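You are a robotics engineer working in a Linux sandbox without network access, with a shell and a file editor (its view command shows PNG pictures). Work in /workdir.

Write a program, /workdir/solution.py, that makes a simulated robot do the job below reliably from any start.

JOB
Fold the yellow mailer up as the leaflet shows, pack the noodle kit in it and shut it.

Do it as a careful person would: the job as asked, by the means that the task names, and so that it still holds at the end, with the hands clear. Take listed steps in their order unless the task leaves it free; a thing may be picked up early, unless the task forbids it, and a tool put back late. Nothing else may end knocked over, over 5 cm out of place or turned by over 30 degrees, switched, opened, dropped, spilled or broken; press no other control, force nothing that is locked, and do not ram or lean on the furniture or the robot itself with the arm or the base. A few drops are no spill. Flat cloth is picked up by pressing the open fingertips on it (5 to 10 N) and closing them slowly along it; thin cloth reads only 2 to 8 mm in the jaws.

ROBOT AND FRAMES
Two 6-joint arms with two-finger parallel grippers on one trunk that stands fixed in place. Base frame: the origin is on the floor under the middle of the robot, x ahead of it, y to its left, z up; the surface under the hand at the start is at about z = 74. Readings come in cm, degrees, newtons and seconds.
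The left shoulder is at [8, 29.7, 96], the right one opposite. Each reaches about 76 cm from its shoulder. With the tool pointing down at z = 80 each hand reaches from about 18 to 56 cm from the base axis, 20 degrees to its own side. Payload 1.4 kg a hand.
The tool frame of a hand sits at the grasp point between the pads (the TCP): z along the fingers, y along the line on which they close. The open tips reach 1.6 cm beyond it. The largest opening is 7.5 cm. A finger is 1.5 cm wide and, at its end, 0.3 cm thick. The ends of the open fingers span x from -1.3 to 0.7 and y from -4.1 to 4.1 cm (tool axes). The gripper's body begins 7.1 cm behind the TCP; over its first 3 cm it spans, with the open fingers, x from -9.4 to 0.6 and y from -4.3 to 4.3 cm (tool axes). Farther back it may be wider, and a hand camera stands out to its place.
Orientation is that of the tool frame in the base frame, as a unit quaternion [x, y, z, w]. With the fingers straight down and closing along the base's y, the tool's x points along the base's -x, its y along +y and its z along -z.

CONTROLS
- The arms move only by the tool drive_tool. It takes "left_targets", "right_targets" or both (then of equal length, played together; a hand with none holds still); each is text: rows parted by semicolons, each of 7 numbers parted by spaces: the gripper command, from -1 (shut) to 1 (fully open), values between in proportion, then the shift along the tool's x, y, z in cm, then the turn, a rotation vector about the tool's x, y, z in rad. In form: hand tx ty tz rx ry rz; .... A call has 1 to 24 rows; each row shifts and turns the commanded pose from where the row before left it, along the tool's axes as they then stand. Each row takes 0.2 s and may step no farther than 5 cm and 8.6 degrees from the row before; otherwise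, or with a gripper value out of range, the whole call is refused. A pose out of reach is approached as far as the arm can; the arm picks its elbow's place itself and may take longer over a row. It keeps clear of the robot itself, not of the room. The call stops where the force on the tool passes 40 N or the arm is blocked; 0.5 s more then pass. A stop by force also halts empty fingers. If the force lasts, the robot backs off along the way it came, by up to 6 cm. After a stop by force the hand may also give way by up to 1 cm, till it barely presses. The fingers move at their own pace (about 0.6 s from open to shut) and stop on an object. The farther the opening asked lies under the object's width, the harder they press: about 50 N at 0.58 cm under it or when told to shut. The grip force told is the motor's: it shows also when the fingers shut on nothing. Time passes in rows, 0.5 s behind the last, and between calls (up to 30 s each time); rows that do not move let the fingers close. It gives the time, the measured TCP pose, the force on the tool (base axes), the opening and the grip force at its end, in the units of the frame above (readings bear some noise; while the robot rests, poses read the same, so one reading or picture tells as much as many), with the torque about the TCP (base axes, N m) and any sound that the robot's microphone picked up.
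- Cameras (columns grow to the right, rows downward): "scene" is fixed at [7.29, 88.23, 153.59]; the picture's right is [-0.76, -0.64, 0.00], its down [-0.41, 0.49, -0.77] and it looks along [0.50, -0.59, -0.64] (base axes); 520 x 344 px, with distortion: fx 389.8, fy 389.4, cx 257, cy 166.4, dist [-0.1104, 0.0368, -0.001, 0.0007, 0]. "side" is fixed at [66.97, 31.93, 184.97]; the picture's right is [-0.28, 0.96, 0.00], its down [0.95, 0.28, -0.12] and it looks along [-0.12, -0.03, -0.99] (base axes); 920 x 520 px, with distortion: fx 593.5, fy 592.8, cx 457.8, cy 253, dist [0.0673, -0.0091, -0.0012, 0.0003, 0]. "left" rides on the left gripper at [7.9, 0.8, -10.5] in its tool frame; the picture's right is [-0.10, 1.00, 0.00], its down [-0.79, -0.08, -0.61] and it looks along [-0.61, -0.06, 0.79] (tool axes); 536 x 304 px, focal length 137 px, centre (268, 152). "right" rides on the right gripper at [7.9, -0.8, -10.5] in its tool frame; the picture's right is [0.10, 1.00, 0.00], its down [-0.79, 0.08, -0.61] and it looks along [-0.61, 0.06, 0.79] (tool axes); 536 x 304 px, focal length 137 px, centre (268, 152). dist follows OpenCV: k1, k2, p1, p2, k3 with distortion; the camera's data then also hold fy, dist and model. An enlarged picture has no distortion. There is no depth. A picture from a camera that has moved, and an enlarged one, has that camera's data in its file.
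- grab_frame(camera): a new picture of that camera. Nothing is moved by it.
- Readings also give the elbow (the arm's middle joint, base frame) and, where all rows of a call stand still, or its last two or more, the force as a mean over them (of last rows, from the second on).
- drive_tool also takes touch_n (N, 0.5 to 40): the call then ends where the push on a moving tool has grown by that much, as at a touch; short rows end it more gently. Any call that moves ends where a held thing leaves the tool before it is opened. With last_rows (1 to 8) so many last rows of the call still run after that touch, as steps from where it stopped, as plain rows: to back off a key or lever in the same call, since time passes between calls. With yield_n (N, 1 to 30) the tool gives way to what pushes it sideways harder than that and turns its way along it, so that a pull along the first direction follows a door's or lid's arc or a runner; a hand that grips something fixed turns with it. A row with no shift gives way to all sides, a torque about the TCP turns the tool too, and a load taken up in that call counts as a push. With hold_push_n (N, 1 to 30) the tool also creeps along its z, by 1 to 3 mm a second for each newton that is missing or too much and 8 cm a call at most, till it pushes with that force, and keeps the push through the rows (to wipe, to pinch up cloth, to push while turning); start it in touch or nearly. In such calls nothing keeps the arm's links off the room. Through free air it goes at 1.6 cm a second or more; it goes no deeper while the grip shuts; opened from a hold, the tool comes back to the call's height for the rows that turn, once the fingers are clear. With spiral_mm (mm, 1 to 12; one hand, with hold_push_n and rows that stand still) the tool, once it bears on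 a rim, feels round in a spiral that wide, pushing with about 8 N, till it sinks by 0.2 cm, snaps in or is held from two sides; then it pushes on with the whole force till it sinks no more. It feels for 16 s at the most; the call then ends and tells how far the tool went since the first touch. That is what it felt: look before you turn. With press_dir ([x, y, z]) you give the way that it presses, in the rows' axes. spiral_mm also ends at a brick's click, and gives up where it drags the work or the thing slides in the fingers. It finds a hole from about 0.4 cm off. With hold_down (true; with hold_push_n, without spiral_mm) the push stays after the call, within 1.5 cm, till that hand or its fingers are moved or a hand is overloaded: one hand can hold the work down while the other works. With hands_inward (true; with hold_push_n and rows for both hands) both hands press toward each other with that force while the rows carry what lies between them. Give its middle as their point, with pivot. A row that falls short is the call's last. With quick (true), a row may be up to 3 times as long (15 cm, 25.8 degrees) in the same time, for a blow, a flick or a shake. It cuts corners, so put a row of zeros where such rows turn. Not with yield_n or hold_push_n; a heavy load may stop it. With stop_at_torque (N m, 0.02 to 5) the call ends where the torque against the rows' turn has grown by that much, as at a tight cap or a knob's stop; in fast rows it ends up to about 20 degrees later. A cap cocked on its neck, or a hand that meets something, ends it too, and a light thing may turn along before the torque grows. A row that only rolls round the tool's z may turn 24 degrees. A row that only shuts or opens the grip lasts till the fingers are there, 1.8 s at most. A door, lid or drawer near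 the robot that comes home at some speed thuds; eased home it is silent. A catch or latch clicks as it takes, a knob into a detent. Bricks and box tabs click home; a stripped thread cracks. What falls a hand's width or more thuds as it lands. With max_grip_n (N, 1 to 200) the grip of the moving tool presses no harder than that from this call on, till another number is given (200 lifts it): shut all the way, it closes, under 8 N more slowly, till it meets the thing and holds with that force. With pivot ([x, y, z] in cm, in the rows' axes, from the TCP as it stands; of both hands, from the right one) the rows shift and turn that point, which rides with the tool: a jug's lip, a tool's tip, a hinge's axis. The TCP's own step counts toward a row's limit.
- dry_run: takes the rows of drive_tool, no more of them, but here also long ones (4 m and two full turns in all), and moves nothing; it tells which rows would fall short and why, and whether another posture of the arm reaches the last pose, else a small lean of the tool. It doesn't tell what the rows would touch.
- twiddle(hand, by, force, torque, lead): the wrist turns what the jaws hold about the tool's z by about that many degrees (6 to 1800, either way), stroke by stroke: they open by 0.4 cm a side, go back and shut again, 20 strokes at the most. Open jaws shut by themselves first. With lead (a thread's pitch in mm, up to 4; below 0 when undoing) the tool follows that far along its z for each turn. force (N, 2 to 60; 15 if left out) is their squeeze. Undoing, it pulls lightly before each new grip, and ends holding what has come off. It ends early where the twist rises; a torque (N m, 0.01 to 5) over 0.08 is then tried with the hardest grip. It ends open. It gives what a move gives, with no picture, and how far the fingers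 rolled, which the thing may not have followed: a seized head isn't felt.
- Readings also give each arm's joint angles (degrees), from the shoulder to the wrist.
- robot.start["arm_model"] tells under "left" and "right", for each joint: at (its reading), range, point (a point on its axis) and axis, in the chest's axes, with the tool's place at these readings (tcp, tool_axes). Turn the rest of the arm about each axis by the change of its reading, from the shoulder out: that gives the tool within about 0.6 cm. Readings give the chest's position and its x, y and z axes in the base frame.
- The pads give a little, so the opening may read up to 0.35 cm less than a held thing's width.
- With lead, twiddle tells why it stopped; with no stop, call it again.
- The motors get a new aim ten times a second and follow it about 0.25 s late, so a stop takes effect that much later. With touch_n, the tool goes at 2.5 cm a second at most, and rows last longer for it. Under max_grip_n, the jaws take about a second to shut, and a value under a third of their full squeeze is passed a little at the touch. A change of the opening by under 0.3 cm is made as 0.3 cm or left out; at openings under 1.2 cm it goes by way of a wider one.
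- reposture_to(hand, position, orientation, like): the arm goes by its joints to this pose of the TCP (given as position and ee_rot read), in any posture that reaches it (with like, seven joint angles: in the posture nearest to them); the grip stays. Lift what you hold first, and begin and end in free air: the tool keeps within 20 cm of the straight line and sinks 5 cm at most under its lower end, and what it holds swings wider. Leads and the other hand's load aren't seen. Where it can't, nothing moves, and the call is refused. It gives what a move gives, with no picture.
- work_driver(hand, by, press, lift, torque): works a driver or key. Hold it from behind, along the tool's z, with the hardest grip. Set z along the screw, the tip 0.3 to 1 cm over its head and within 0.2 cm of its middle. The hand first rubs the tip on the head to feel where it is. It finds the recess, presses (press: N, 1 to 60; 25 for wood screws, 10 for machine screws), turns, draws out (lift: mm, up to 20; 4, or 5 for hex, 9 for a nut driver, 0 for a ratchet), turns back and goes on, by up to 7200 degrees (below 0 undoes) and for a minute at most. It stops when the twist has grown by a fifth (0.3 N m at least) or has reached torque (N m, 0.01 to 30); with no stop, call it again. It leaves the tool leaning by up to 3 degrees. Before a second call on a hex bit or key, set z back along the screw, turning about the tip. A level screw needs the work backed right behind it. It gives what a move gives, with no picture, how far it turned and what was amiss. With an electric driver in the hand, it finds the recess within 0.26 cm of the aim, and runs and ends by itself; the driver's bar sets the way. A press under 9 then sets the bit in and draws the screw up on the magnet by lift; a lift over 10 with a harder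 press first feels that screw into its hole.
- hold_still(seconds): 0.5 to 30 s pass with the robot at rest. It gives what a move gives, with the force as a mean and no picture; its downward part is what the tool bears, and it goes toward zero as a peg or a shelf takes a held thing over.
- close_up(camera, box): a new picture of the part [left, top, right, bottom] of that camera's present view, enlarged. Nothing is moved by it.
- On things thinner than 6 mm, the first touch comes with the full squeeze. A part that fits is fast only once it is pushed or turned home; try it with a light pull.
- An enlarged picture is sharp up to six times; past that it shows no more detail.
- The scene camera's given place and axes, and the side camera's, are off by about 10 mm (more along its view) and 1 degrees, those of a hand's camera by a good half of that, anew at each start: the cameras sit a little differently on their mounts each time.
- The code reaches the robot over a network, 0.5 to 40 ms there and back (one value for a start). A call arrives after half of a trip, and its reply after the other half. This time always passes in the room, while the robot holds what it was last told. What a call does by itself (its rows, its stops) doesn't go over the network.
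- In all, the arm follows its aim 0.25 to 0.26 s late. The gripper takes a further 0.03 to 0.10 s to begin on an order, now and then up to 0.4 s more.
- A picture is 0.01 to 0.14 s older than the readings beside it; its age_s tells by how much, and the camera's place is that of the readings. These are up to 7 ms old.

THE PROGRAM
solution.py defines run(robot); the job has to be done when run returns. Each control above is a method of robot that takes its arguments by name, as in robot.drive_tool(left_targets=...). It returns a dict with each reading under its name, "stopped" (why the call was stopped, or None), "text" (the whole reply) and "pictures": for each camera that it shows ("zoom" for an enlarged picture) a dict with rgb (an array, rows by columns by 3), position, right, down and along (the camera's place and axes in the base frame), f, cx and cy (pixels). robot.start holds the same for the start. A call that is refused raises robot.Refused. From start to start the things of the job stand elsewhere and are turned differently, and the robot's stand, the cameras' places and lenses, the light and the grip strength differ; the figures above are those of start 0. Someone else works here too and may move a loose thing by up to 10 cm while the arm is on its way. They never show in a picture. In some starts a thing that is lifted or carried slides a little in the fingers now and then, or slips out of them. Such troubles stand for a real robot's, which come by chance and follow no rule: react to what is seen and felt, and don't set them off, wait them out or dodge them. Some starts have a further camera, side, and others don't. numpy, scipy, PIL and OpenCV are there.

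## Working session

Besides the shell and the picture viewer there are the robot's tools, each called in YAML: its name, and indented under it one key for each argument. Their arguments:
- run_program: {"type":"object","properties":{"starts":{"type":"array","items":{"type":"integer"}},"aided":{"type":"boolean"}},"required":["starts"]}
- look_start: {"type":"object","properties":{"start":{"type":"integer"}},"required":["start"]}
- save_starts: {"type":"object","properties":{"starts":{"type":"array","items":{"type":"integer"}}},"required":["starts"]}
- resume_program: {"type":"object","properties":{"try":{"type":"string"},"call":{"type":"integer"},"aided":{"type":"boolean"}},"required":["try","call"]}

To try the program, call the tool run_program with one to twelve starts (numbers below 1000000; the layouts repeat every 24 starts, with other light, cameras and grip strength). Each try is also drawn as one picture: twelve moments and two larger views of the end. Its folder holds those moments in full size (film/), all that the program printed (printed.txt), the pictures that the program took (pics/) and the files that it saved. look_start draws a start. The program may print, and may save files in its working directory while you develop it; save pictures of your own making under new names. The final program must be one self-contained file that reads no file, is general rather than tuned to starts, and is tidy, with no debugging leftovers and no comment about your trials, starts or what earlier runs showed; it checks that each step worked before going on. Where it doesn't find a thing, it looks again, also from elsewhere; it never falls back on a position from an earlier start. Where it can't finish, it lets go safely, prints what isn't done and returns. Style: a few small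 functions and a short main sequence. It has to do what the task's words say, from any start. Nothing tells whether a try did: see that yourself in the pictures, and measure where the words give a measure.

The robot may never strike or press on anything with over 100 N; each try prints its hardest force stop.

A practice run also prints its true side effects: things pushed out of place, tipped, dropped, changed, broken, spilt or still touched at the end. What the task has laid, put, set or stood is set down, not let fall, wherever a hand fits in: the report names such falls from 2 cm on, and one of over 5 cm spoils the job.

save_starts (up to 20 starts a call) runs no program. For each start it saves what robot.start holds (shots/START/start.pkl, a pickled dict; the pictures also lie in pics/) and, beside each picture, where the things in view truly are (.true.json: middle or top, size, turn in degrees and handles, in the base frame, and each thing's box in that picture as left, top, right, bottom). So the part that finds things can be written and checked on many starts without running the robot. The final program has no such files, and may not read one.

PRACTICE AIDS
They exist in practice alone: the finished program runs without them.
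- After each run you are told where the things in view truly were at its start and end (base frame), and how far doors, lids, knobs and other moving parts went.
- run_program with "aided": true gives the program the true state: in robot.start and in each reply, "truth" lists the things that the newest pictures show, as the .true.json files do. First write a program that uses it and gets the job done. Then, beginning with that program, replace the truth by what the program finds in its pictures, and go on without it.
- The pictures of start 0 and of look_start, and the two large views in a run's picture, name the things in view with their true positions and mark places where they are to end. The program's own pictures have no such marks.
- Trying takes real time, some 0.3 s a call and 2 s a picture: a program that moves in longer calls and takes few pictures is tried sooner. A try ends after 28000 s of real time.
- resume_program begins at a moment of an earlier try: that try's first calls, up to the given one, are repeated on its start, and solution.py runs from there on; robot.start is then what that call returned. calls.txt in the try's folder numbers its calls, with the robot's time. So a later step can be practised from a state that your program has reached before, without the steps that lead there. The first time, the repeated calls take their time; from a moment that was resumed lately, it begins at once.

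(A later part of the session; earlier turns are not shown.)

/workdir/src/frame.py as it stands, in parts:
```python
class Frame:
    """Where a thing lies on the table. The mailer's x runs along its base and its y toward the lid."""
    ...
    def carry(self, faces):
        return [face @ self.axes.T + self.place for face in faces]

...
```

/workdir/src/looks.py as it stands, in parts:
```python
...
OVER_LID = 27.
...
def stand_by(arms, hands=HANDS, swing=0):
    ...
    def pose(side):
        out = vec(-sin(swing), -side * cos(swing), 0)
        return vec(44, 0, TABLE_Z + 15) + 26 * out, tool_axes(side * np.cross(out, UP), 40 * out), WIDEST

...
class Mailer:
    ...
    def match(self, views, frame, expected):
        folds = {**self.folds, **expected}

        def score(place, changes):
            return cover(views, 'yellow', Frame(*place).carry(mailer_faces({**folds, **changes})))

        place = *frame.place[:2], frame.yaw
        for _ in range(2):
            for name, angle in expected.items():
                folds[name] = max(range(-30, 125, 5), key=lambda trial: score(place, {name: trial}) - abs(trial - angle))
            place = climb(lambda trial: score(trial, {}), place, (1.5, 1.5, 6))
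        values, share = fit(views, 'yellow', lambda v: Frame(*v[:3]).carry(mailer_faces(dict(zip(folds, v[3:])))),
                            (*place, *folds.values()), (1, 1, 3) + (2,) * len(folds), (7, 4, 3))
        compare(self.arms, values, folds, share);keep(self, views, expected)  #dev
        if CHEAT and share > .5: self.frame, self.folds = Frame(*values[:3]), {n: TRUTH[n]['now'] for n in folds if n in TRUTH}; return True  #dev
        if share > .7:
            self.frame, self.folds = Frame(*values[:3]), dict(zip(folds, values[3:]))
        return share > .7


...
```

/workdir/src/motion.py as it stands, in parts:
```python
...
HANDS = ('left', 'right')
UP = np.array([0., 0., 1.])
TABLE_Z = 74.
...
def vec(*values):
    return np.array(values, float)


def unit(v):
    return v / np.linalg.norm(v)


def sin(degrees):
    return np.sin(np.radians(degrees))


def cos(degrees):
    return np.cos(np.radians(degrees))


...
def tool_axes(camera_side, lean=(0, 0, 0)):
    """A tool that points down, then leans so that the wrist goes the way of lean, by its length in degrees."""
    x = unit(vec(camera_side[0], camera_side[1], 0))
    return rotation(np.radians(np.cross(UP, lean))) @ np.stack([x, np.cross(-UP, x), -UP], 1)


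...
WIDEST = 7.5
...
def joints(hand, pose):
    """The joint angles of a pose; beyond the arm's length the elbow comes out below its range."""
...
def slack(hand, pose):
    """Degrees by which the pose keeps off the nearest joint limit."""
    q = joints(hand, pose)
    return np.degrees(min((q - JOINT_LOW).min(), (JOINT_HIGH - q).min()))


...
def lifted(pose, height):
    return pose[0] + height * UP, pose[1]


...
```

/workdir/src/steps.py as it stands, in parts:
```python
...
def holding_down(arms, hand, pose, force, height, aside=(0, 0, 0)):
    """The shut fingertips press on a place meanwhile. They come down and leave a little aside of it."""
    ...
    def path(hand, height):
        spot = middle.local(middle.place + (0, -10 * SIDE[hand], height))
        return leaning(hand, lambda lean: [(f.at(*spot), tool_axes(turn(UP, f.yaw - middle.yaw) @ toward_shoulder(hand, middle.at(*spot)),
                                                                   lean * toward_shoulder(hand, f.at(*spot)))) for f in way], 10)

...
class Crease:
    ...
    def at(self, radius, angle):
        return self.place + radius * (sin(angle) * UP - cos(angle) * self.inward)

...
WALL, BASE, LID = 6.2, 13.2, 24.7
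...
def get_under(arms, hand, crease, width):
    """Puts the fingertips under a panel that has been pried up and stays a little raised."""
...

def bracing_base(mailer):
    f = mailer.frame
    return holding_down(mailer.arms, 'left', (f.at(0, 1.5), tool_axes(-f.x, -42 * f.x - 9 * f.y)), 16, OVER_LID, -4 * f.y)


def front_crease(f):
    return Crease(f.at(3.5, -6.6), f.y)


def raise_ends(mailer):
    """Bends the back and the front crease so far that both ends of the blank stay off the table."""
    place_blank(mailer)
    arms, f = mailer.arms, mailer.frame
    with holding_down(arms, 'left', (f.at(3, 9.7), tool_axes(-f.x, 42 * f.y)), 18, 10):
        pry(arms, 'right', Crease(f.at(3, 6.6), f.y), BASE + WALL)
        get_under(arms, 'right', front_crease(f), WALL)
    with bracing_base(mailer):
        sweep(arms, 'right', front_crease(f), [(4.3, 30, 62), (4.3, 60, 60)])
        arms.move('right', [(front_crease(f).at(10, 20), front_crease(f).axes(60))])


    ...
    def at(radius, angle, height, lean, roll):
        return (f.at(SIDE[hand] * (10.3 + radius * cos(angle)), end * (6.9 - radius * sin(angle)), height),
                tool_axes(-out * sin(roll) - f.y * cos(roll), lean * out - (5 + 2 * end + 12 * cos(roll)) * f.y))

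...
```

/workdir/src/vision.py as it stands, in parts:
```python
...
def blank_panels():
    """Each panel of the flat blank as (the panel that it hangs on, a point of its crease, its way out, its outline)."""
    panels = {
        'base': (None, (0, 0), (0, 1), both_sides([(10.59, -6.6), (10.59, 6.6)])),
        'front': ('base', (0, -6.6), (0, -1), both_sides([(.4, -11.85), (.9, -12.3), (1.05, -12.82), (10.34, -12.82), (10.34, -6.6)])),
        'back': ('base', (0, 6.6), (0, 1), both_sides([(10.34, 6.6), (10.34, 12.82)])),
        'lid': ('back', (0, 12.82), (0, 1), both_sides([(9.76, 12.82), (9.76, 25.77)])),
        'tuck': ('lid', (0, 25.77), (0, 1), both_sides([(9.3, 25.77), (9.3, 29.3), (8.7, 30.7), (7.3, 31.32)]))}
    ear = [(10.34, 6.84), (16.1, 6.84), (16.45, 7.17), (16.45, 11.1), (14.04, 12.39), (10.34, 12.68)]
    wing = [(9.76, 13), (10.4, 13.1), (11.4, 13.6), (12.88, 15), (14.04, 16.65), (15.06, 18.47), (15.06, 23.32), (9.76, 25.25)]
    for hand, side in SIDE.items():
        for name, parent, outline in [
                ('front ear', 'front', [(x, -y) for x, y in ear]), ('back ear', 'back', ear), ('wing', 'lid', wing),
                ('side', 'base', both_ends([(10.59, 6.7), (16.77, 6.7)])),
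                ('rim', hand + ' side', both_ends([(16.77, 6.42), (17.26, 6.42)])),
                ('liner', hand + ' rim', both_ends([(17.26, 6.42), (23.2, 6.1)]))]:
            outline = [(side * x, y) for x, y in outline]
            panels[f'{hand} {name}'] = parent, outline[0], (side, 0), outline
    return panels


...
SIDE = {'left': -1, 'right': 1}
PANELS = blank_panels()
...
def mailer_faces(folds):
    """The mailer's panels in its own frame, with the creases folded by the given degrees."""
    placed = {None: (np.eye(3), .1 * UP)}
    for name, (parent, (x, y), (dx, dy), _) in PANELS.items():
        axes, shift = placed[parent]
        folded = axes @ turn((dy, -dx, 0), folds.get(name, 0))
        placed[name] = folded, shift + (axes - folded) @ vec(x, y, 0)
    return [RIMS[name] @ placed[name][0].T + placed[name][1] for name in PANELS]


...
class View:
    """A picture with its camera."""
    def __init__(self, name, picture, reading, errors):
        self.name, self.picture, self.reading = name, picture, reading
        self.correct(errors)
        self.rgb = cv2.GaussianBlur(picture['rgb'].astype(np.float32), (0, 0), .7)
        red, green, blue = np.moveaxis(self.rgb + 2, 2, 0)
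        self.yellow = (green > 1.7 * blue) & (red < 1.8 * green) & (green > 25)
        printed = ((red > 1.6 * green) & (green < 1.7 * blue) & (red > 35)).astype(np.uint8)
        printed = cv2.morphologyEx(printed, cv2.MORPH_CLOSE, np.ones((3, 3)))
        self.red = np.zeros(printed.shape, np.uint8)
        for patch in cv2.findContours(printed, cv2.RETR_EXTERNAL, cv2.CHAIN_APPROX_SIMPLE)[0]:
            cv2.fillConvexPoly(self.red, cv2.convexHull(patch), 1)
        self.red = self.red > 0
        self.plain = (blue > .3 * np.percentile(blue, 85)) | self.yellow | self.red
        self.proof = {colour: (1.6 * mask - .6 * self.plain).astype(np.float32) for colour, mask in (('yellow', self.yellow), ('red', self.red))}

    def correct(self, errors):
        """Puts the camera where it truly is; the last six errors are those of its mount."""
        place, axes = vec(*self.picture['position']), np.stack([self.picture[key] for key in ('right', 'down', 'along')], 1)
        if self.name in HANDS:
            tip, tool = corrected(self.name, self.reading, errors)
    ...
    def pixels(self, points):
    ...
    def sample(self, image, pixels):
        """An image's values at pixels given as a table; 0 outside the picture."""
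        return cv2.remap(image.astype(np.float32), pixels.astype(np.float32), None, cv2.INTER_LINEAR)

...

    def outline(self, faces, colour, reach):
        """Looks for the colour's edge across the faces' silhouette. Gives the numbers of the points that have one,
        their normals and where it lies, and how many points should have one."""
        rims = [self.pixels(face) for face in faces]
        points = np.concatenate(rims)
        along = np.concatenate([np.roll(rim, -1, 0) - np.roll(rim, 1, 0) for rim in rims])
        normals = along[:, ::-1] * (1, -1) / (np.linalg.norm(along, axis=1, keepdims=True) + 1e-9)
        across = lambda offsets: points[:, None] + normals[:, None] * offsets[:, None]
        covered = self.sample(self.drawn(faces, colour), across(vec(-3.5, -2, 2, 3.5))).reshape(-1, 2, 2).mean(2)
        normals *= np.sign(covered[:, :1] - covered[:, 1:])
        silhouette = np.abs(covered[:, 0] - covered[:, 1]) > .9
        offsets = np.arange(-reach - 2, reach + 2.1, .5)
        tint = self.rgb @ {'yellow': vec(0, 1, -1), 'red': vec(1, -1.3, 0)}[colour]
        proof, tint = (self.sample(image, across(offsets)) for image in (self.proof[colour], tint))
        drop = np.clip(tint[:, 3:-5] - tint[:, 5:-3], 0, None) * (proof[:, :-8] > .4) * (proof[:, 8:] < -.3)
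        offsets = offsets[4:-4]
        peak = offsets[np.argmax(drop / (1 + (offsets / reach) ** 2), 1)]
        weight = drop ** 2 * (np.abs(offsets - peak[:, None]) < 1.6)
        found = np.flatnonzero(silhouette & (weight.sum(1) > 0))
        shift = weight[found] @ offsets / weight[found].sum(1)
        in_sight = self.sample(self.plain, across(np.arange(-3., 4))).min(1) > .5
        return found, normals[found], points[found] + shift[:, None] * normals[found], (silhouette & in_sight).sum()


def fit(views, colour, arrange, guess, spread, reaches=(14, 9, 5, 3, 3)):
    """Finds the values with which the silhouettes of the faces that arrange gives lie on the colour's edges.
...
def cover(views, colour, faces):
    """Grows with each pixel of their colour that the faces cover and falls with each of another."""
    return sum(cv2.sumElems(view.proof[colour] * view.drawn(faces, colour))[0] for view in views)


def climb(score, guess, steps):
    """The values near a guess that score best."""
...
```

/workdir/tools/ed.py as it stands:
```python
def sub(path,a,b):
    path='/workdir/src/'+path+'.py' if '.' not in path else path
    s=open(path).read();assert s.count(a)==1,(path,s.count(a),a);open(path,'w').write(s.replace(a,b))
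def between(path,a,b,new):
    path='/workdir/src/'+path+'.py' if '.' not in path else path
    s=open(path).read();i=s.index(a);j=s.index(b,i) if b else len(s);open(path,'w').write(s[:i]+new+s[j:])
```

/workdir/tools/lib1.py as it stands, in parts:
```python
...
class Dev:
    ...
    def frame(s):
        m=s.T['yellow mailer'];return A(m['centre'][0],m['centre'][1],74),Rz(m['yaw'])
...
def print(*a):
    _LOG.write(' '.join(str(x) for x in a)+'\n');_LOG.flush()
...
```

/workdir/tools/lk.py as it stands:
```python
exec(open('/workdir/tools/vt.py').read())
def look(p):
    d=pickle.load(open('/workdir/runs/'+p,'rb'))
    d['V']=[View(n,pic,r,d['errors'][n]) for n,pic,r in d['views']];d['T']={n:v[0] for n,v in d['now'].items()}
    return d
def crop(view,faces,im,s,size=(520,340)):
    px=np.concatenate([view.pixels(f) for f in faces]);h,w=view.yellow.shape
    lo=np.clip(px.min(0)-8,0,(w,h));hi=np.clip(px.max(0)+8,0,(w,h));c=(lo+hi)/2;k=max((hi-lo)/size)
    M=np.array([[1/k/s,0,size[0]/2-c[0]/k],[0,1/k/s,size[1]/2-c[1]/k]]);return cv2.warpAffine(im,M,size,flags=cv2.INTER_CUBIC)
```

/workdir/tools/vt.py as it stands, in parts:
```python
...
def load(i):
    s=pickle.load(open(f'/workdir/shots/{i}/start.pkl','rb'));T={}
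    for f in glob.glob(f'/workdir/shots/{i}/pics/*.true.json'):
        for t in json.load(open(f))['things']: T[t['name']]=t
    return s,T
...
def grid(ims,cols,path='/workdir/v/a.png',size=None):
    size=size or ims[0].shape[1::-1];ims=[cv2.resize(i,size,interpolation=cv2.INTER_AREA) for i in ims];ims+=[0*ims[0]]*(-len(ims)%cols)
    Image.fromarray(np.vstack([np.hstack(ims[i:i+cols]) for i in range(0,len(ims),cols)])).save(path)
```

View /workdir/v/a.png

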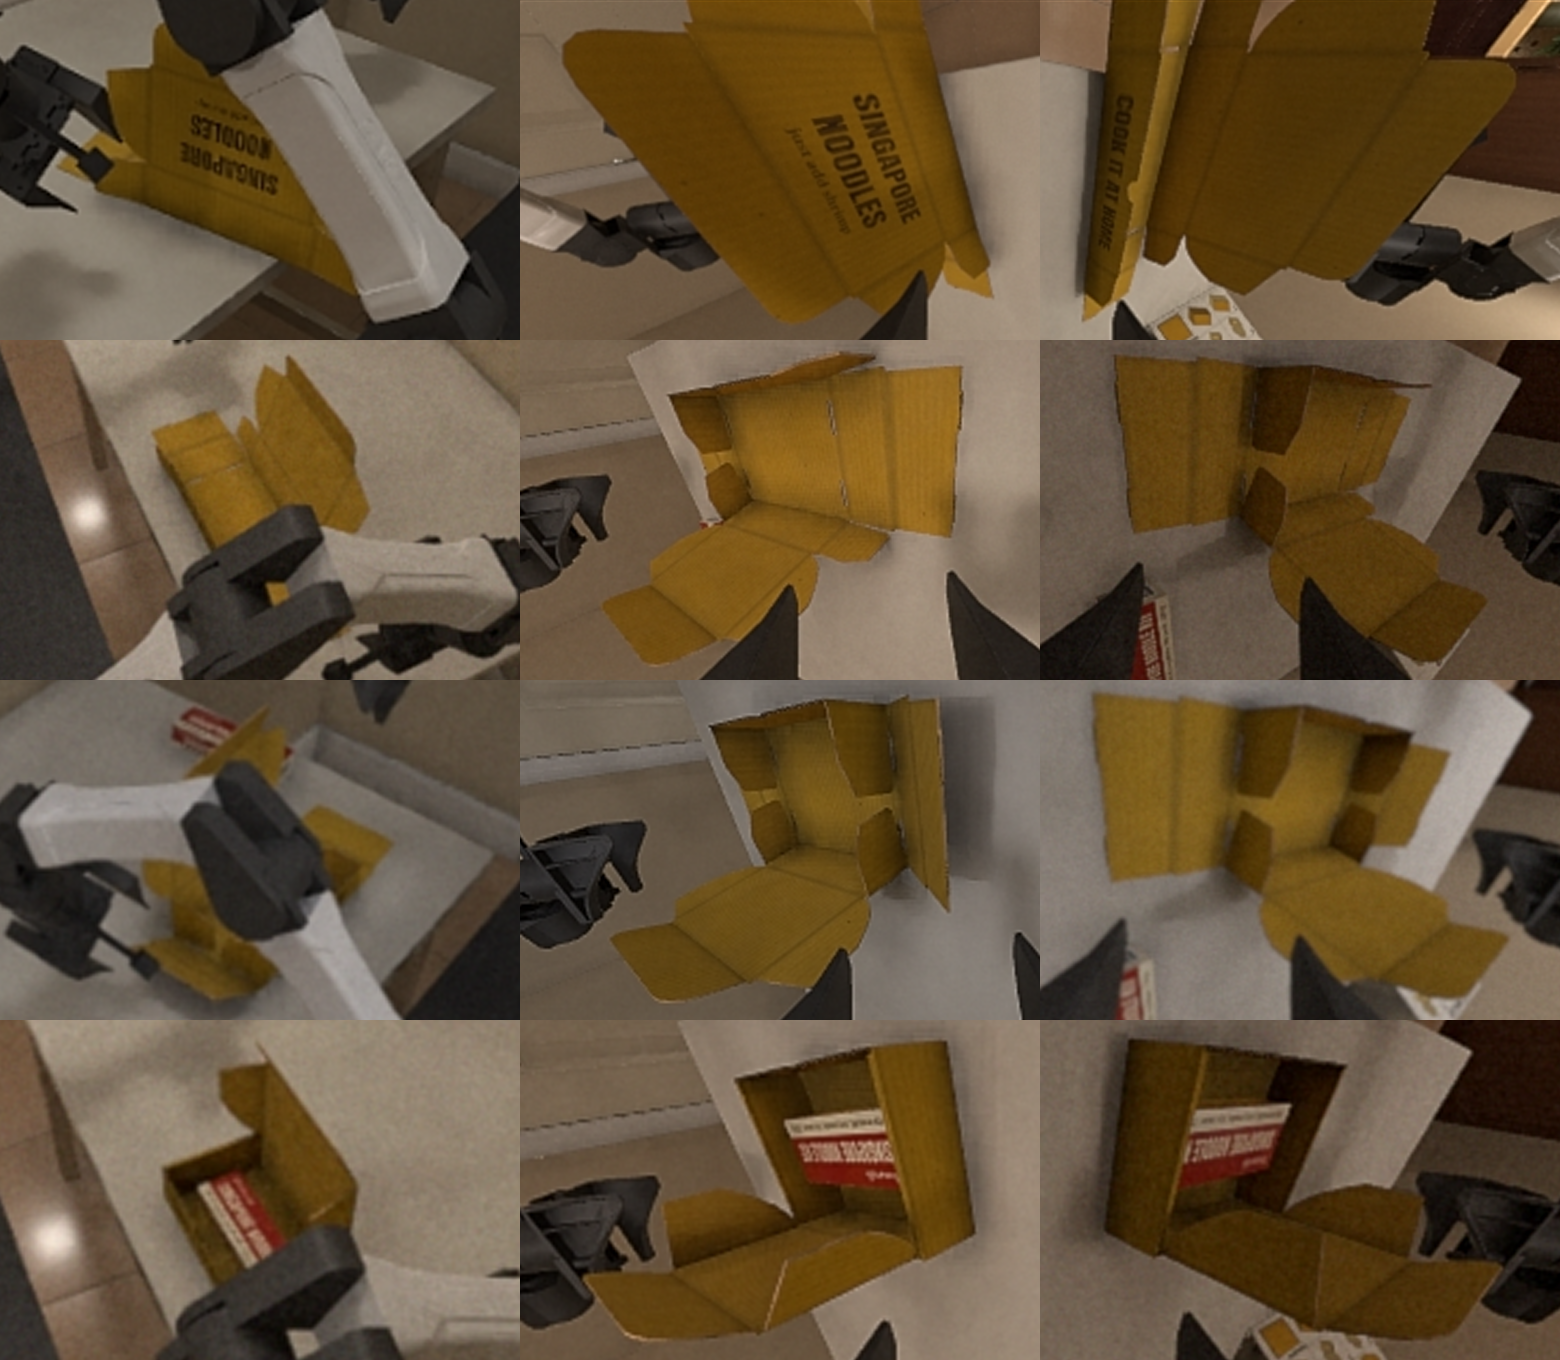

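```bash
cd /workdir && cp -r src src_133 && python3 - <<'E'
import sys;sys.path.insert(0,'tools')
from ed import *
sub('vision',"'base': (None, (0, 0), (0, 1),","'base': (None, (0, 6.6), (0, -1),")
sub('vision','''    """The mailer's panels in its own frame, with the creases folded by the given degrees."""
''','''    """The mailer's panels in its own frame, with the creases folded by the given degrees.
    While the back crease is only a little bent, the lid lies flat and the base stands off the table."""
    folds = {**folds, 'base': folds['back'] if 0 < folds.get('back', 0) < 25 else 0}
''')
E
cat > tools/edge.py <<'E'
exec(open('/workdir/tools/lk.py').read())
def prep(v):
    shade=np.log(v.rgb[...,0]+v.rgb[...,1]+20)
    v.slopes=np.dstack([cv2.Sobel(shade,-1,*k,scale=1/8) for k in((1,0),(0,1))])
    v.noise=np.percentile(np.abs(v.slopes[v.yellow]),70) if v.yellow.any() else 1
def seen(v,faces,rims):
    points=np.concatenate(faces);px=np.concatenate(rims);ok=np.ones(len(points),bool)
    for face,rim in zip(faces,rims):
        mask=cv2.fillPoly(np.zeros(v.yellow.shape,np.uint8),[np.round(rim).astype(np.int32)],1)
        n=unit(np.cross(face[len(face)//3]-face[0],face[2*len(face)//3]-face[0]));n*=np.sign(n@(v.place-face[0]))
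        ok&=((points-face[0])@n>-.3)|(cv2.remap(mask,px[None].astype('f4'),None,cv2.INTER_NEAREST)[0]==0)
    return ok
CAP=.04;BASE=.35
def edges(v,faces):
    rims=[v.pixels(f) for f in faces];px=np.concatenate(rims)
    along=np.concatenate([np.roll(r,-1,0)-np.roll(r,1,0) for r in rims])/2;L=np.linalg.norm(along,axis=1)+1e-9
    n=along[:,::-1]*(1,-1)/L[:,None]
    across=px[:,None]+n[:,None]*vec(-1,0,1)[:,None]
    g=np.abs((v.sample(v.slopes,across)*n[:,None]).sum(2)).max(1)
    ok=seen(v,faces,rims)&(v.sample(v.yellow,px[:,None]+n[:,None]*vec(-2,2)[:,None]).max(1)>.5)
    return (np.minimum(L,12)*ok)@(np.clip((g-v.noise)/CAP,0,1)-BASE)
def scan(d,name,folds,place=None,rng=range(-30,125,5)):
    f=Frame(*(place if place is not None else d['true']));C=[];Ed=[]
    for a in rng:
        F=f.carry(mailer_faces({**folds,name:a}));C.append(cover(d['V'],'yellow',F));Ed.append(sum(edges(v,F) for v in d['V']))
    return np.array(C),np.array(Ed)
E
python3 - <<'E'
exec(open('/workdir/tools/edge.py').read())
R=np.arange(-30,125,5)
t0=time.time()
for p,names in [('133_start1/look100',['front']),('133_start1/look39',['front','back']),('132_start7/look50',['front','back']),('133_start1/look75',['front']),('119_start1/look247',['front']),('119_start1/look431',['front']),('119_start3/look361',['front']),('119_start5/look268',['front'])]+[(p,[f'{h} {w} ear' for h in HANDS for w in('front','back')]) for p in['119_start3/look402','119_start3/look444','119_start5/look309','119_start5/look351']]:
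    d=look(p+'.pkl')
    for v in d['V']:prep(v)
    for n in names:
        C,Ed=scan(d,n,d['T'])
        i=np.abs(R-d['T'][n]).argmin();far=np.abs(R-d['T'][n])>14
        print(p,n,'true %.0f'%d['T'][n],'cover',R[C.argmax()],'margin %.0f'%(C[~far].max()-C[far].max()),'edge',R[Ed.argmax()],'margin %.0f'%(Ed[~far].max()-Ed[far].max()),'both',R[(C+4*Ed).argmax()],np.round([v.noise for v in d['V']],3))
print(time.time()-t0)
E
```

```text
133_start1/look100 front true 81 cover 120 margin -58 edge 40 margin -37 both 40 [0.03 0.01 0.01]
133_start1/look39 front true 30 cover 25 margin 234 edge 25 margin 183 both 25 [0.01 0.01 0.01]
133_start1/look39 back true 9 cover 5 margin 2176 edge 10 margin 968 both 10 [0.01 0.01 0.01]
132_start7/look50 front true 1 cover -5 margin 522 edge 0 margin 159 both -5 [0.01 0.01 0.01]
132_start7/look50 back true 14 cover 10 margin 2586 edge 15 margin 203 both 15 [0.01 0.01 0.01]
133_start1/look75 front true 29 cover 25 margin 80 edge 25 margin 72 both 25 [0.03 0.01 0.01]
119_start1/look247 front true 65 cover 120 margin -118 edge 40 margin -13 both 40 [0.03 0.01 0.01]
119_start1/look431 front true 72 cover 120 margin -92 edge 40 margin -36 both 40 [0.03 0.01 0.01]
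119_start3/look361 front true 84 cover 95 margin 14 edge 40 margin -58 both 40 [0.03 0.01 0.02]
119_start5/look268 front true 87 cover 85 margin 2 edge 85 margin 51 both 85 [0.03 0.01 0.02]
119_start3/look402 left front ear true -1 cover -5 margin 129 edge 0 margin 49 both 0 [0.02 0.01 0.01]
119_start3/look402 left back ear true -13 cover -15 margin 131 edge -15 margin 49 both -15 [0.02 0.01 0.01]
119_start3/look402 right front ear true 89 cover 110 margin -5 edge 90 margin 38 both 95 [0.02 0.01 0.01]
119_start3/look402 right back ear true 92 cover 95 margin 1 edge 90 margin 44 both 90 [0.02 0.01 0.01]
119_start3/look444 left front ear true 89 cover 0 margin -49 edge 0 margin -12 both 0 [0.02 0.01 0.02]
119_start3/look444 left back ear true 90 cover 110 margin -5 edge 90 margin 23 both 95 [0.02 0.01 0.02]
119_start3/look444 right front ear true 89 cover 110 margin -3 edge 95 margin 53 both 95 [0.02 0.01 0.02]
119_start3/look444 right back ear true 92 cover 110 margin -2 edge 95 margin 51 both 95 [0.02 0.01 0.02]
119_start5/look309 left front ear true -6 cover -10 margin 212 edge -5 margin 52 both -10 [0.02 0.01 0.02]
119_start5/look309 left back ear true -5 cover 0 margin 123 edge -5 margin 35 both -5 [0.02 0.01 0.02]
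119_start5/look309 right front ear true 90 cover 95 margin 3 edge 90 margin 42 both 90 [0.02 0.01 0.02]
119_start5/look309 right back ear true 92 cover 95 margin 13 edge 100 margin 32 both 100 [0.02 0.01 0.02]
119_start5/look351 left front ear true 90 cover 105 margin -2 edge 85 margin 46 both 85 [0.03 0.01 0.02]
119_start5/look351 left back ear true 90 cover 95 margin 12 edge 90 margin 35 both 90 [0.03 0.01 0.02]
119_start5/look351 right front ear true 90 cover 95 margin 1 edge 90 margin 55 both 90 [0.03 0.01 0.02]
119_start5/look351 right back ear true 92 cover 95 margin 11 edge 90 margin 40 both 90 [0.03 0.01 0.02]
9.042074918746948
```

```bash
cd /workdir && python3 - <<'E'
exec(open('/workdir/tools/edge.py').read())
ims=[]
def ov(v,F,s=3):
    im=cv2.resize((np.clip(v.picture['rgb']*1.5,0,255)).astype('u1'),None,fx=s,fy=s,interpolation=cv2.INTER_CUBIC)
    rims=[v.pixels(f) for f in F];ok=seen(v,F,rims)
    for p in np.concatenate(rims)[ok]: cv2.circle(im,tuple(int(x) for x in np.round(16*((p+.5)*s-.5))),20,(0,0,255),-1,cv2.LINE_AA,4)
    return crop(v,F,im,s,(640,420))
for p,n,alt,cams in [('133_start1/look100','front',40,[2]),('119_start3/look361','front',40,[2]),('119_start3/look444','left front ear',0,[1])]:
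    d=look(p+'.pkl')
    for k in cams:
        v=d['V'][k]
        for T in (d['T'],{**d['T'],n:alt}): ims.append(ov(v,Frame(*d['true']).carry(mailer_faces(T))))
grid(ims,2)
E
```

```text
(no output)
```

View /workdir/v/a.png

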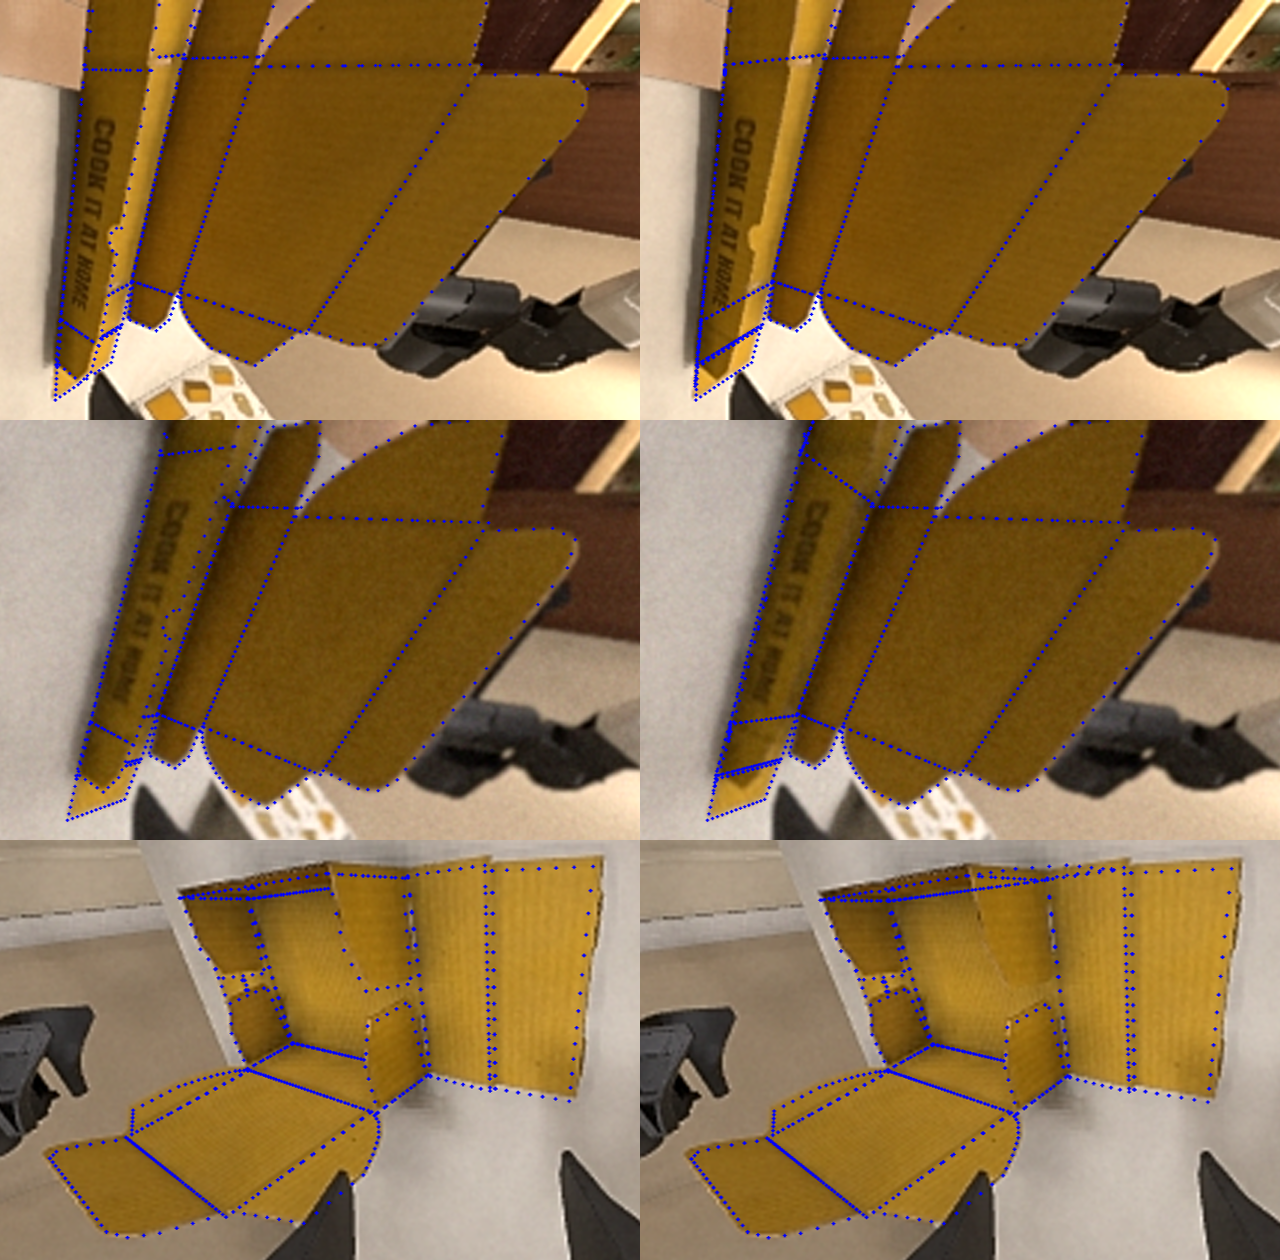

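```bash
cd /workdir && cat > tools/edge.py <<'E'
exec(open('/workdir/tools/lk.py').read())
def prep(v,CAP=.025,BASE=.25):
    shade=np.log(v.rgb[...,0]+v.rgb[...,1]+20)
    slope=np.hypot(*[cv2.Sobel(shade,-1,*k,scale=1/8) for k in((1,0),(0,1))])
    inner=cv2.erode(v.yellow.astype('u1'),np.ones((3,3)))>0
    noise=np.median(slope[inner]) if inner.any() else 1
    v.relief=((np.clip((slope-noise)/(noise+CAP),0,1)-BASE)*inner).astype('f4')
def edges(v,faces):
    mask=np.zeros(v.yellow.shape,np.uint8)
    for face in sorted(faces,key=lambda f:-np.linalg.norm(f.mean(0)-v.place)):
        c=[np.round(16*v.pixels(face)).astype(np.int32)]
        cv2.fillPoly(mask,c,0,shift=4);cv2.polylines(mask,c,True,1,2,shift=4)
    return cv2.sumElems(v.relief*mask)[0]
def scan(d,name,folds,place=None,rng=range(-30,125,5)):
    f=Frame(*(place if place is not None else d['true']));C=[];Ed=[]
    for a in rng:
        F=f.carry(mailer_faces({**folds,name:a}));C.append(cover(d['V'],'yellow',F));Ed.append(sum(edges(v,F) for v in d['V']))
    return np.array(C),np.array(Ed)
E
cat > /tmp/t1.py <<'E'
exec(open('/workdir/tools/edge.py').read())
R=np.arange(-30,125,5)
t0=time.time()
for p,names in [('133_start1/look100',['front']),('133_start1/look39',['front','back']),('132_start7/look50',['front','back']),('133_start1/look75',['front']),('119_start1/look247',['front']),('119_start1/look431',['front']),('119_start3/look361',['front']),('119_start5/look268',['front'])]+[(p,[f'{h} {w} ear' for h in HANDS for w in('front','back')]) for p in['119_start3/look402','119_start3/look444','119_start5/look309','119_start5/look351']]:
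    d=look(p+'.pkl')
    for v in d['V']:prep(v)
    for n in names:
        C,Ed=scan(d,n,d['T'])
        i=np.abs(R-d['T'][n]).argmin();far=np.abs(R-d['T'][n])>14
        print(p,n,'true %.0f'%d['T'][n],'cover',R[C.argmax()],'margin %.0f'%(C[~far].max()-C[far].max()),'edge',R[Ed.argmax()],'margin %.0f'%(Ed[~far].max()-Ed[far].max()),'both',R[(C+2*Ed).argmax()])
print(time.time()-t0)
E
python3 /tmp/t1.py
```

```text
133_start1/look100 front true 81 cover 120 margin -58 edge 80 margin 49 both 80
133_start1/look39 front true 30 cover 25 margin 234 edge 25 margin 86 both 25
133_start1/look39 back true 9 cover 5 margin 2176 edge 10 margin 819 both 10
132_start7/look50 front true 1 cover -5 margin 522 edge 0 margin 256 both 0
132_start7/look50 back true 14 cover 10 margin 2586 edge 15 margin 192 both 15
133_start1/look75 front true 29 cover 25 margin 80 edge 100 margin -4 both 30
119_start1/look247 front true 65 cover 120 margin -118 edge 60 margin 39 both 60
119_start1/look431 front true 72 cover 120 margin -92 edge 70 margin 92 both 70
119_start3/look361 front true 84 cover 95 margin 14 edge 50 margin -74 both 50
119_start5/look268 front true 87 cover 85 margin 2 edge 85 margin 159 both 85
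119_start3/look402 left front ear true -1 cover -5 margin 129 edge 0 margin 43 both 0
119_start3/look402 left back ear true -13 cover -15 margin 131 edge -25 margin 1 both -15
119_start3/look402 right front ear true 89 cover 110 margin -5 edge 85 margin 57 both 90
119_start3/look402 right back ear true 92 cover 95 margin 1 edge 90 margin 59 both 90
119_start3/look444 left front ear true 89 cover 0 margin -49 edge 70 margin -6 both 85
119_start3/look444 left back ear true 90 cover 110 margin -5 edge 100 margin 13 both 100
119_start3/look444 right front ear true 89 cover 110 margin -3 edge 90 margin 77 both 90
119_start3/look444 right back ear true 92 cover 110 margin -2 edge 90 margin 67 both 90
119_start5/look309 left front ear true -6 cover -10 margin 212 edge -5 margin 10 both -5
119_start5/look309 left back ear true -5 cover 0 margin 123 edge 0 margin 4 both 0
119_start5/look309 right front ear true 90 cover 95 margin 3 edge 90 margin 84 both 90
119_start5/look309 right back ear true 92 cover 95 margin 13 edge 90 margin 80 both 90
119_start5/look351 left front ear true 90 cover 105 margin -2 edge 90 margin 79 both 90
119_start5/look351 left back ear true 90 cover 95 margin 12 edge 90 margin 63 both 90
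119_start5/look351 right front ear true 90 cover 95 margin 1 edge 90 margin 79 both 90
119_start5/look351 right back ear true 92 cover 95 margin 11 edge 90 margin 98 both 90
5.585024118423462
```

```bash
cd /workdir && cat > /tmp/t1.py <<'E'
exec(open('/workdir/tools/edge.py').read())
R=np.arange(-20,125,10);print(' '*48,''.join('%6d'%x for x in R))
for p,names in [('133_start1/look100',['front']),('133_start1/look75',['front']),('119_start3/look333',['front']),('119_start5/look241',['front']),('119_start1/look247',['front']),('119_start3/look361',['front']),('119_start5/look268',['front'])]+[(p,[f'left {w} ear' for w in('front','back')]) for p in['119_start3/look402','119_start3/look444','119_start5/look309','119_start5/look351']]:
    d=look(p+'.pkl')
    for v in d['V']:prep(v)
    for n in names:
        C,Ed=scan(d,n,d['T'],rng=R)
        print('%-20s %-16s %4.0f cover'%(p,n,d['T'][n]),''.join('%6d'%x for x in C-C.max()));print(' '*43,'edge',''.join('%6d'%x for x in Ed-Ed.max()))
E
python3 /tmp/t1.py
```

```text
                                                    -20   -10     0    10    20    30    40    50    60    70    80    90   100   110   120
133_start1/look100   front              81 cover  -1839 -1695 -1469 -1173  -811  -380  -106  -111  -106  -103   -87   -66   -51   -23     0
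                                            edge   -238  -238  -238  -238  -238  -236  -231   -48   -88  -252     0  -159   -55  -101  -134
133_start1/look75    front              29 cover   -690  -545  -326   -84     0  -182  -931  -951  -948  -940  -923  -898  -872  -843  -808
                                            edge   -179  -180  -181  -181  -179    -4  -188  -264  -297  -309  -277   -50     0   -47   -76
119_start3/look333   front              18 cover   -832  -606  -301     0  -244  -972 -1496 -1493 -1484 -1466 -1451 -1492 -1525 -1558 -1589
                                            edge   -265  -264  -258  -253     0  -364  -304  -366  -263  -334  -265  -146  -187  -259  -266
119_start5/look241   front              21 cover   -907  -708  -393   -66     0  -591 -1194 -1143 -1099 -1093 -1093 -1093 -1093 -1093 -1093
                                            edge    -59   -61   -62   -60   -25  -148   -78  -155  -166  -158   -29    -8     0   -65   -71
119_start1/look247   front              65 cover  -1486 -1348 -1128  -833  -469  -180  -134  -142  -135  -121  -111   -85   -60   -32     0
                                            edge   -239  -239  -239  -239  -239  -238  -223  -103     0  -301   -85   -38   -58  -153  -182
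119_start3/look361   front              84 cover  -1917 -1737 -1497 -1218  -845  -449  -134  -126  -109   -78   -46     0    -3   -25   -53
                                            edge   -183  -181  -180  -179  -178  -177  -159     0   -42  -176  -133   -98  -139  -156  -170
119_start5/look268   front              87 cover  -2615 -2423 -2136 -1765 -1314  -791  -308  -174   -22    -7    -1     0    -1    -3    -4
                                            edge   -199  -199  -199  -199  -199  -199  -199  -149  -201  -186  -112     0  -177  -207  -215
119_start3/look402   left front ear     -1 cover   -343  -127     0  -145  -157  -170  -179  -182  -179  -176  -164  -152  -142  -137  -128
                                            edge    -45   -34     0   -38   -64   -92   -99  -115  -112  -101   -95   -92  -111  -119  -115
119_start3/look402   left back ear     -13 cover    -34     0  -127  -263  -387  -493  -542  -544  -544  -541  -533  -522  -510  -502  -495
                                            edge      0    -5   -11   -12    -9   -11    -4   -15   -23   -25   -30   -38   -43   -43   -38
119_start3/look444   left front ear     89 cover   -375  -191     0   -72   -79   -82   -86   -89   -90   -86   -73   -65   -48   -48   -50
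                                            edge    -41   -40   -45   -43   -43   -37   -39   -25   -18     0    -6   -14   -22   -24   -44
119_start3/look444   left back ear      90 cover   -447  -382  -292  -201  -114   -51   -34   -39   -39   -31   -22   -14    -4     0    -3
                                            edge    -84   -69   -79   -86   -89   -79   -62   -74   -67   -52   -44    -8     0   -27   -42
119_start5/look309   left front ear     -6 cover   -285     0  -138  -228  -243  -251  -261  -263  -259  -254  -246  -233  -227  -216  -211
                                            edge    -10   -14     0   -14   -48   -56   -60   -77   -72   -62   -60   -51   -58   -72   -74
119_start5/look309   left back ear      -5 cover   -227   -83     0  -122  -245  -355  -420  -426  -433  -435  -433  -429  -428  -432  -431
                                            edge     -4    -8     0   -14   -16   -11    -8   -14   -23   -36   -40   -48   -56   -52   -48
119_start5/look351   left front ear     90 cover   -371  -176     0   -28   -30   -35   -35   -39   -32   -29   -20    -9    -1    -2   -10
                                            edge   -158  -158  -160  -177  -192  -190  -178  -171  -159  -125   -67     0   -50  -107  -150
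119_start5/look351   left back ear      90 cover   -354  -308  -271  -214  -144   -87   -49   -46   -40   -30   -15     0    -4   -16   -31
                                            edge   -102  -103  -103   -99   -93   -90   -77   -93   -96   -85   -57     0   -44   -78   -89
```

```bash
cd /workdir && python3 - <<'E'
import sys;sys.path.insert(0,'tools')
from ed import *
sub('vision','''for colour, mask in (('yellow', self.yellow), ('red', self.red))}
''','''for colour, mask in (('yellow', self.yellow), ('red', self.red))}
        slope = np.hypot(*np.gradient(np.log(red + green + 16)))
        inner = cv2.erode(self.yellow.astype(np.uint8), np.ones((3, 3))) > 0
        grain = np.median(slope[inner]) if inner.any() else 1
        self.relief = inner * (np.clip((slope - grain) / (grain + .025), 0, 1) - .25)
''')
sub('vision','''    def outline(self, faces, colour, reach):''','''    def inner_edges(self, faces):
        """How well the rims of the faces that are in sight fall on changes of shade within the yellow."""
        rims = np.zeros(self.yellow.shape, np.uint8)
        for face in sorted(faces, key=lambda face: -np.linalg.norm(face.mean(0) - self.place)):
            corners = [np.round(16 * self.pixels(face)).astype(np.int32)]
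            cv2.fillPoly(rims, corners, 0, shift=4)
            cv2.polylines(rims, corners, True, 1, 2, shift=4)
        return self.relief[rims > 0].sum()

    def outline(self, faces, colour, reach):''')
between('looks','''        def score(place, changes):''','''        values, share = fit(''','''        def faces(place, changes):
            return Frame(*place).carry(mailer_faces({**folds, **changes}))

        def likeness(name, angle):
            shape = faces(place, {name: angle})
            return (cover(views, 'yellow', shape) + 2 * sum(view.inner_edges(shape) for view in views)
                    - 5 * min(30, abs(angle - expected[name])))

        place = *frame.place[:2], frame.yaw
        for _ in range(2):
            for name in expected:
                folds[name] = max(range(-30, 116, 5), key=lambda angle: likeness(name, angle))
            place = climb(lambda trial: cover(views, 'yellow', faces(trial, {})), place, (1.5, 1.5, 6))
''')
sub('looks','''        return vec(44, 0, TABLE_Z + 15) + 26 * out, tool_axes(side * np.cross(out, UP), 40 * out), WIDEST''',
'''        near = side * np.cross(out, UP)
        return vec(46, 0, TABLE_Z + 15) + 26 * out, tool_axes(near, 40 * out - 12 * near), WIDEST''')
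sub('steps','''def bracing_base(mailer):
    f = mailer.frame
    return holding_down(mailer.arms, 'left', (f.at(0, 1.5), tool_axes(-f.x, -42 * f.x - 9 * f.y)), 16, OVER_LID, -4 * f.y)
''','''def bracing_base(mailer, height, aside):
    f = mailer.frame
    return holding_down(mailer.arms, 'left', (f.at(0, 1.5), tool_axes(-f.x, -42 * f.x - 9 * f.y)), 16, height, -aside * f.y)
''')
sub('steps','''        get_under(arms, 'right', front_crease(f), WALL)
    with bracing_base(mailer):''','''        get_under(arms, 'right', front_crease(f), WALL - 1.5)
    with bracing_base(mailer, 10, 0):''')
sub('steps','''    with bracing_base(mailer):''','''    with bracing_base(mailer, OVER_LID, 4):''')
E
python3 - <<'E'
exec(open('/workdir/tools/vt.py').read())
for swing in (0,15,30):
  for hand in HANDS:
    side=SIDE[hand];out = vec(-sin(swing), -side * cos(swing), 0);near = side * np.cross(out, UP)
    p=vec(46, 0, TABLE_Z + 15) + 26 * out, tool_axes(near, 40 * out - 12 * near)
    print(swing,hand,near,slack(hand,p),slack(hand,lifted(p,12)),np.degrees(joints(hand,p)).round(),p[0]+p[1]@(7.9,0,-12.1))
E
grep -n "kit" runs/119_start*/log.txt | grep -i "KIT" | head -20
```

```text
0 left [-1. -0.  0.] -12.000011876705099 -35.96126809234451 [  9.  64.  37. 100.  37.  16.] [40.58 34.27 99.54]
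0 right [-1.  0.  0.] -12.000011876705099 -35.96126809234451 [ -9.  64.  37. 100. -37. -16.] [ 40.58 -34.27  99.54]
15 left [-0.97 -0.26  0.  ] 20.565960452122347 -4.957679446312155 [12. 34. 91. 67. 40.  1.] [31.9  31.7  99.54]
15 right [-0.97  0.26  0.  ] 20.565960452122347 -4.957679446312155 [-12.  34.  91.  67. -40.  -1.] [ 31.9  -31.7   99.54]
30 left [-0.87 -0.5   0.  ] 42.885952872094585 15.178069418157888 [ 13.  11. 123.  45.  42. -18.] [24.17 26.97 99.54]
30 right [-0.87  0.5   0.  ] 42.885952872094585 15.178069418157888 [-13.  11. 123.  45. -42.  18.] [ 24.17 -26.97  99.54]
runs/119_start1/log.txt:6:#70 kit gripped: M(51.2 14.7 30 0)  | r(-10.7 -24.3 1.2) lag(-0.0 -0.2 0.1) F(1 -1 0) w5.60
runs/119_start3/log.txt:4:#70 kit gripped: M(38.8 31.9 -113 0)  | r(26.6 10.5 1.3) lag(-0.2 0.1 0.0) F(1 -1 1) w5.61
runs/119_start5/log.txt:4:#71 kit gripped: M(47.0 18.0 -79 0)  | r(29.7 2.7 1.5) lag(-0.1 -0.0 -0.2) F(-1 1 2) w5.59
runs/119_start5/log.txt:100:#543 kit gripped: M(41.7 1.8 -80 0) Rwi=82 li=-1 tu=18  | r(29.9 16.0 1.3) lag(-0.2 -0.1 0.0) F(0 1 0) w5.60
runs/119_start5/log.txt:101:#546 kit over: M(41.9 6.4 -67 0)  | r(2.5 -0.8 4.2) lag(1.4 -1.9 -1.4) F(-0 -1 15) w5.87
runs/119_start5/log.txt:102:kit [42.1, 3.5, 79.4] -82.00 23 seen local [ 2.75 -0.95  0.  ] -15.00
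runs/119_start5/log.txt:103:#549 kit in: M(40.1 4.5 -66 0) fr=86  | r(3.0 -0.5 11.8) lag(-0.1 0.1 0.8) F(0 1 -0) w7.48
runs/119_start5/log.txt:104:kit [40.8, 2.4, 79.3] -82.00 22 seen local [ 2.2  -0.21  0.  ] -16.00
runs/119_start7/log.txt:4:#72 kit gripped: M(45.9 27.1 -62 0)  | r(42.9 -11.3 1.4) lag(0.1 -0.1 -0.1) F(-1 1 2) w5.60
```

```bash
cd /workdir && cat > /tmp/t2.py <<'E'
exec(open('/workdir/tools/lk.py').read())
ims=[]
for p in glob.glob('runs/119_start[35]/look*.pkl'):
    d=pickle.load(open(p,'rb'));ims+=[pic['rgb'].astype('f4').mean(2) for n,pic,r in d['views'] if n=='right']
m=np.percentile(ims,90,axis=0);free=m>75;free[:120]=True
free=cv2.erode(free.astype('u1'),np.ones((7,7)))
pic=[pic for n,pic,r in d['views'] if n=='right'][0]
def view(pose):
    p=dict(pic);pos,ax=MOUNT['right'];p['position']=pose[0]+pose[1]@pos;A=pose[1]@ax
    for i,k in enumerate(('right','down','along')):p[k]=A[:,i]
    v=View.__new__(View);v.name='x';v.picture=p;v.correct(np.zeros(15));return v
tray=Frame(42,0,-90).carry(mailer_faces({'front':85,'back':85}))
flat=Frame(41,1,2).carry(mailer_faces({'front':20,'back':8}))
names=list(PANELS)
res=[];hand='right';side=1
for x,lat,z,lo,lf,roll in product((40,43,46,49),(26,29),(15,19,23),(20,30,40,50),(-15,-8,0,8),(0,20,35,50,70,90)):
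    out=vec(0,-1,0);near=vec(-1,0,0)
    pose=vec(x,0,74+z)+lat*out,tool_axes(near*cos(roll)+out*sin(roll),lo*out-lf*near)
    s=slack(hand,pose)
    if s<4: continue
    v=view(pose)
    vis=lambda P:v.sample(free,v.pixels(P)[None]).mean()
    t=[vis(f) for f in tray];fl=[vis(f) for f in flat]
    res.append((min(t)+np.mean(t)+np.mean(fl)+.04*min(v.place[0]-36,4)+.01*min(v.place[2]-74,24),x,lat,z,lo,lf,roll,round(s),v.place.round(),round(min(t),2),names[np.argmin(t)],round(np.mean(t),2),round(np.mean(fl),2)))
res.sort(key=lambda r:-r[0])
for r in res[:14]:print(*r)
print([r for r in res if r[1:7]==(43,26,15,40,0,0)])
Image.fromarray(free*255).save('v/b.png')
E
python3 /tmp/t2.py
```

```text
3.4 43 26 23 40 -8 90 16 [ 43. -40. 101.] 1.0 base 1.0 1.0
3.4 46 29 23 40 -15 70 20 [ 42. -42. 100.] 1.0 base 1.0 1.0
3.4 46 29 23 40 -8 70 8 [ 43. -43. 101.] 1.0 base 1.0 1.0
3.4 46 29 23 50 -15 90 13 [ 45. -43.  98.] 1.0 base 1.0 1.0
3.4 49 29 23 40 -8 70 4 [ 46. -43. 101.] 1.0 base 1.0 1.0
3.4 49 29 23 50 -15 90 15 [ 48. -43.  98.] 1.0 base 1.0 1.0
3.3997014 46 26 23 40 -8 90 15 [ 46. -40. 101.] 1.0 base 1.0 1.0
3.397388 49 29 23 40 -15 70 18 [ 45. -42. 100.] 1.0 right liner 1.0 1.0
3.396520889992998 43 29 23 40 -8 70 10 [ 40. -43. 101.] 1.0 base 1.0 1.0
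3.3963172 43 29 23 40 -8 90 11 [ 43. -43. 101.] 1.0 base 1.0 1.0
3.3901541991028132 46 26 19 40 0 70 8 [ 44. -40.  97.] 1.0 base 1.0 1.0
3.3887124 46 29 23 40 -8 90 10 [ 46. -43. 101.] 1.0 base 1.0 0.99
3.3881725504795335 46 26 19 40 -8 70 22 [ 43. -40.  97.] 1.0 base 1.0 1.0
3.384693354641843 43 26 19 40 -8 70 24 [ 40. -40.  97.] 1.0 base 1.0 1.0
[(np.float64(2.52479844872831), 43, 26, 15, 40, 0, 0, 17, array([ 35., -34.,  98.]), np.float32(0.56), 'right wing', np.float32(0.96), np.float32(0.8))]
```

```bash
cd /workdir && sed -i 's/product((40,43,46,49),(26,29),(15,19,23),(20,30,40,50),(-15,-8,0,8),(0,20,35,50,70,90))/product((43,46),(20,23,26),(17,20,23),(20,25,30,35,40),(-15,-8,0),(50,70,90))/; s/+.01\*min(v.place\[2\]-74,24)/-.01*np.linalg.norm(v.place-(42,0,76))/' /tmp/t2.py && python3 /tmp/t2.py
```

```text
2.73044873441752 46 23 17 40 0 90 18 [ 47. -37.  95.] 1.0 base 1.0 0.99
2.727440799391232 43 23 17 40 0 70 20 [ 41. -37.  95.] 0.99 left front ear 1.0 0.99
2.7167543115581556 46 26 17 40 -15 70 38 [ 42. -39.  94.] 1.0 base 1.0 0.99
2.7158207211811156 46 26 17 40 -8 70 26 [ 43. -40.  95.] 1.0 base 1.0 0.99
2.706456233763861 46 26 20 40 -8 70 20 [ 43. -40.  98.] 1.0 right liner 1.0 1.0
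2.7058425783338356 46 23 20 35 0 90 12 [ 47. -36.  99.] 1.0 base 1.0 0.98
2.705188345254461 46 26 20 40 0 70 6 [ 44. -40.  98.] 1.0 base 1.0 1.0
2.7045702930691387 46 23 23 35 0 90 5 [ 47. -36. 102.] 1.0 base 1.0 1.0
2.7043288578444993 43 26 20 40 -8 70 22 [ 40. -40.  98.] 1.0 base 1.0 1.0
2.7028273334677784 43 26 20 40 0 70 9 [ 41. -40.  98.] 1.0 base 1.0 1.0
2.7023965560821366 46 26 20 40 0 90 7 [ 47. -40.  98.] 1.0 base 1.0 1.0
2.6992401416207032 46 20 20 30 0 90 15 [ 47. -33. 100.] 1.0 base 1.0 0.95
2.6981385039628267 46 26 17 40 0 90 14 [ 47. -40.  95.] 1.0 base 1.0 0.98
2.690480739894325 43 26 20 40 -8 90 22 [ 43. -40.  98.] 1.0 tuck 1.0 0.99
[]
```

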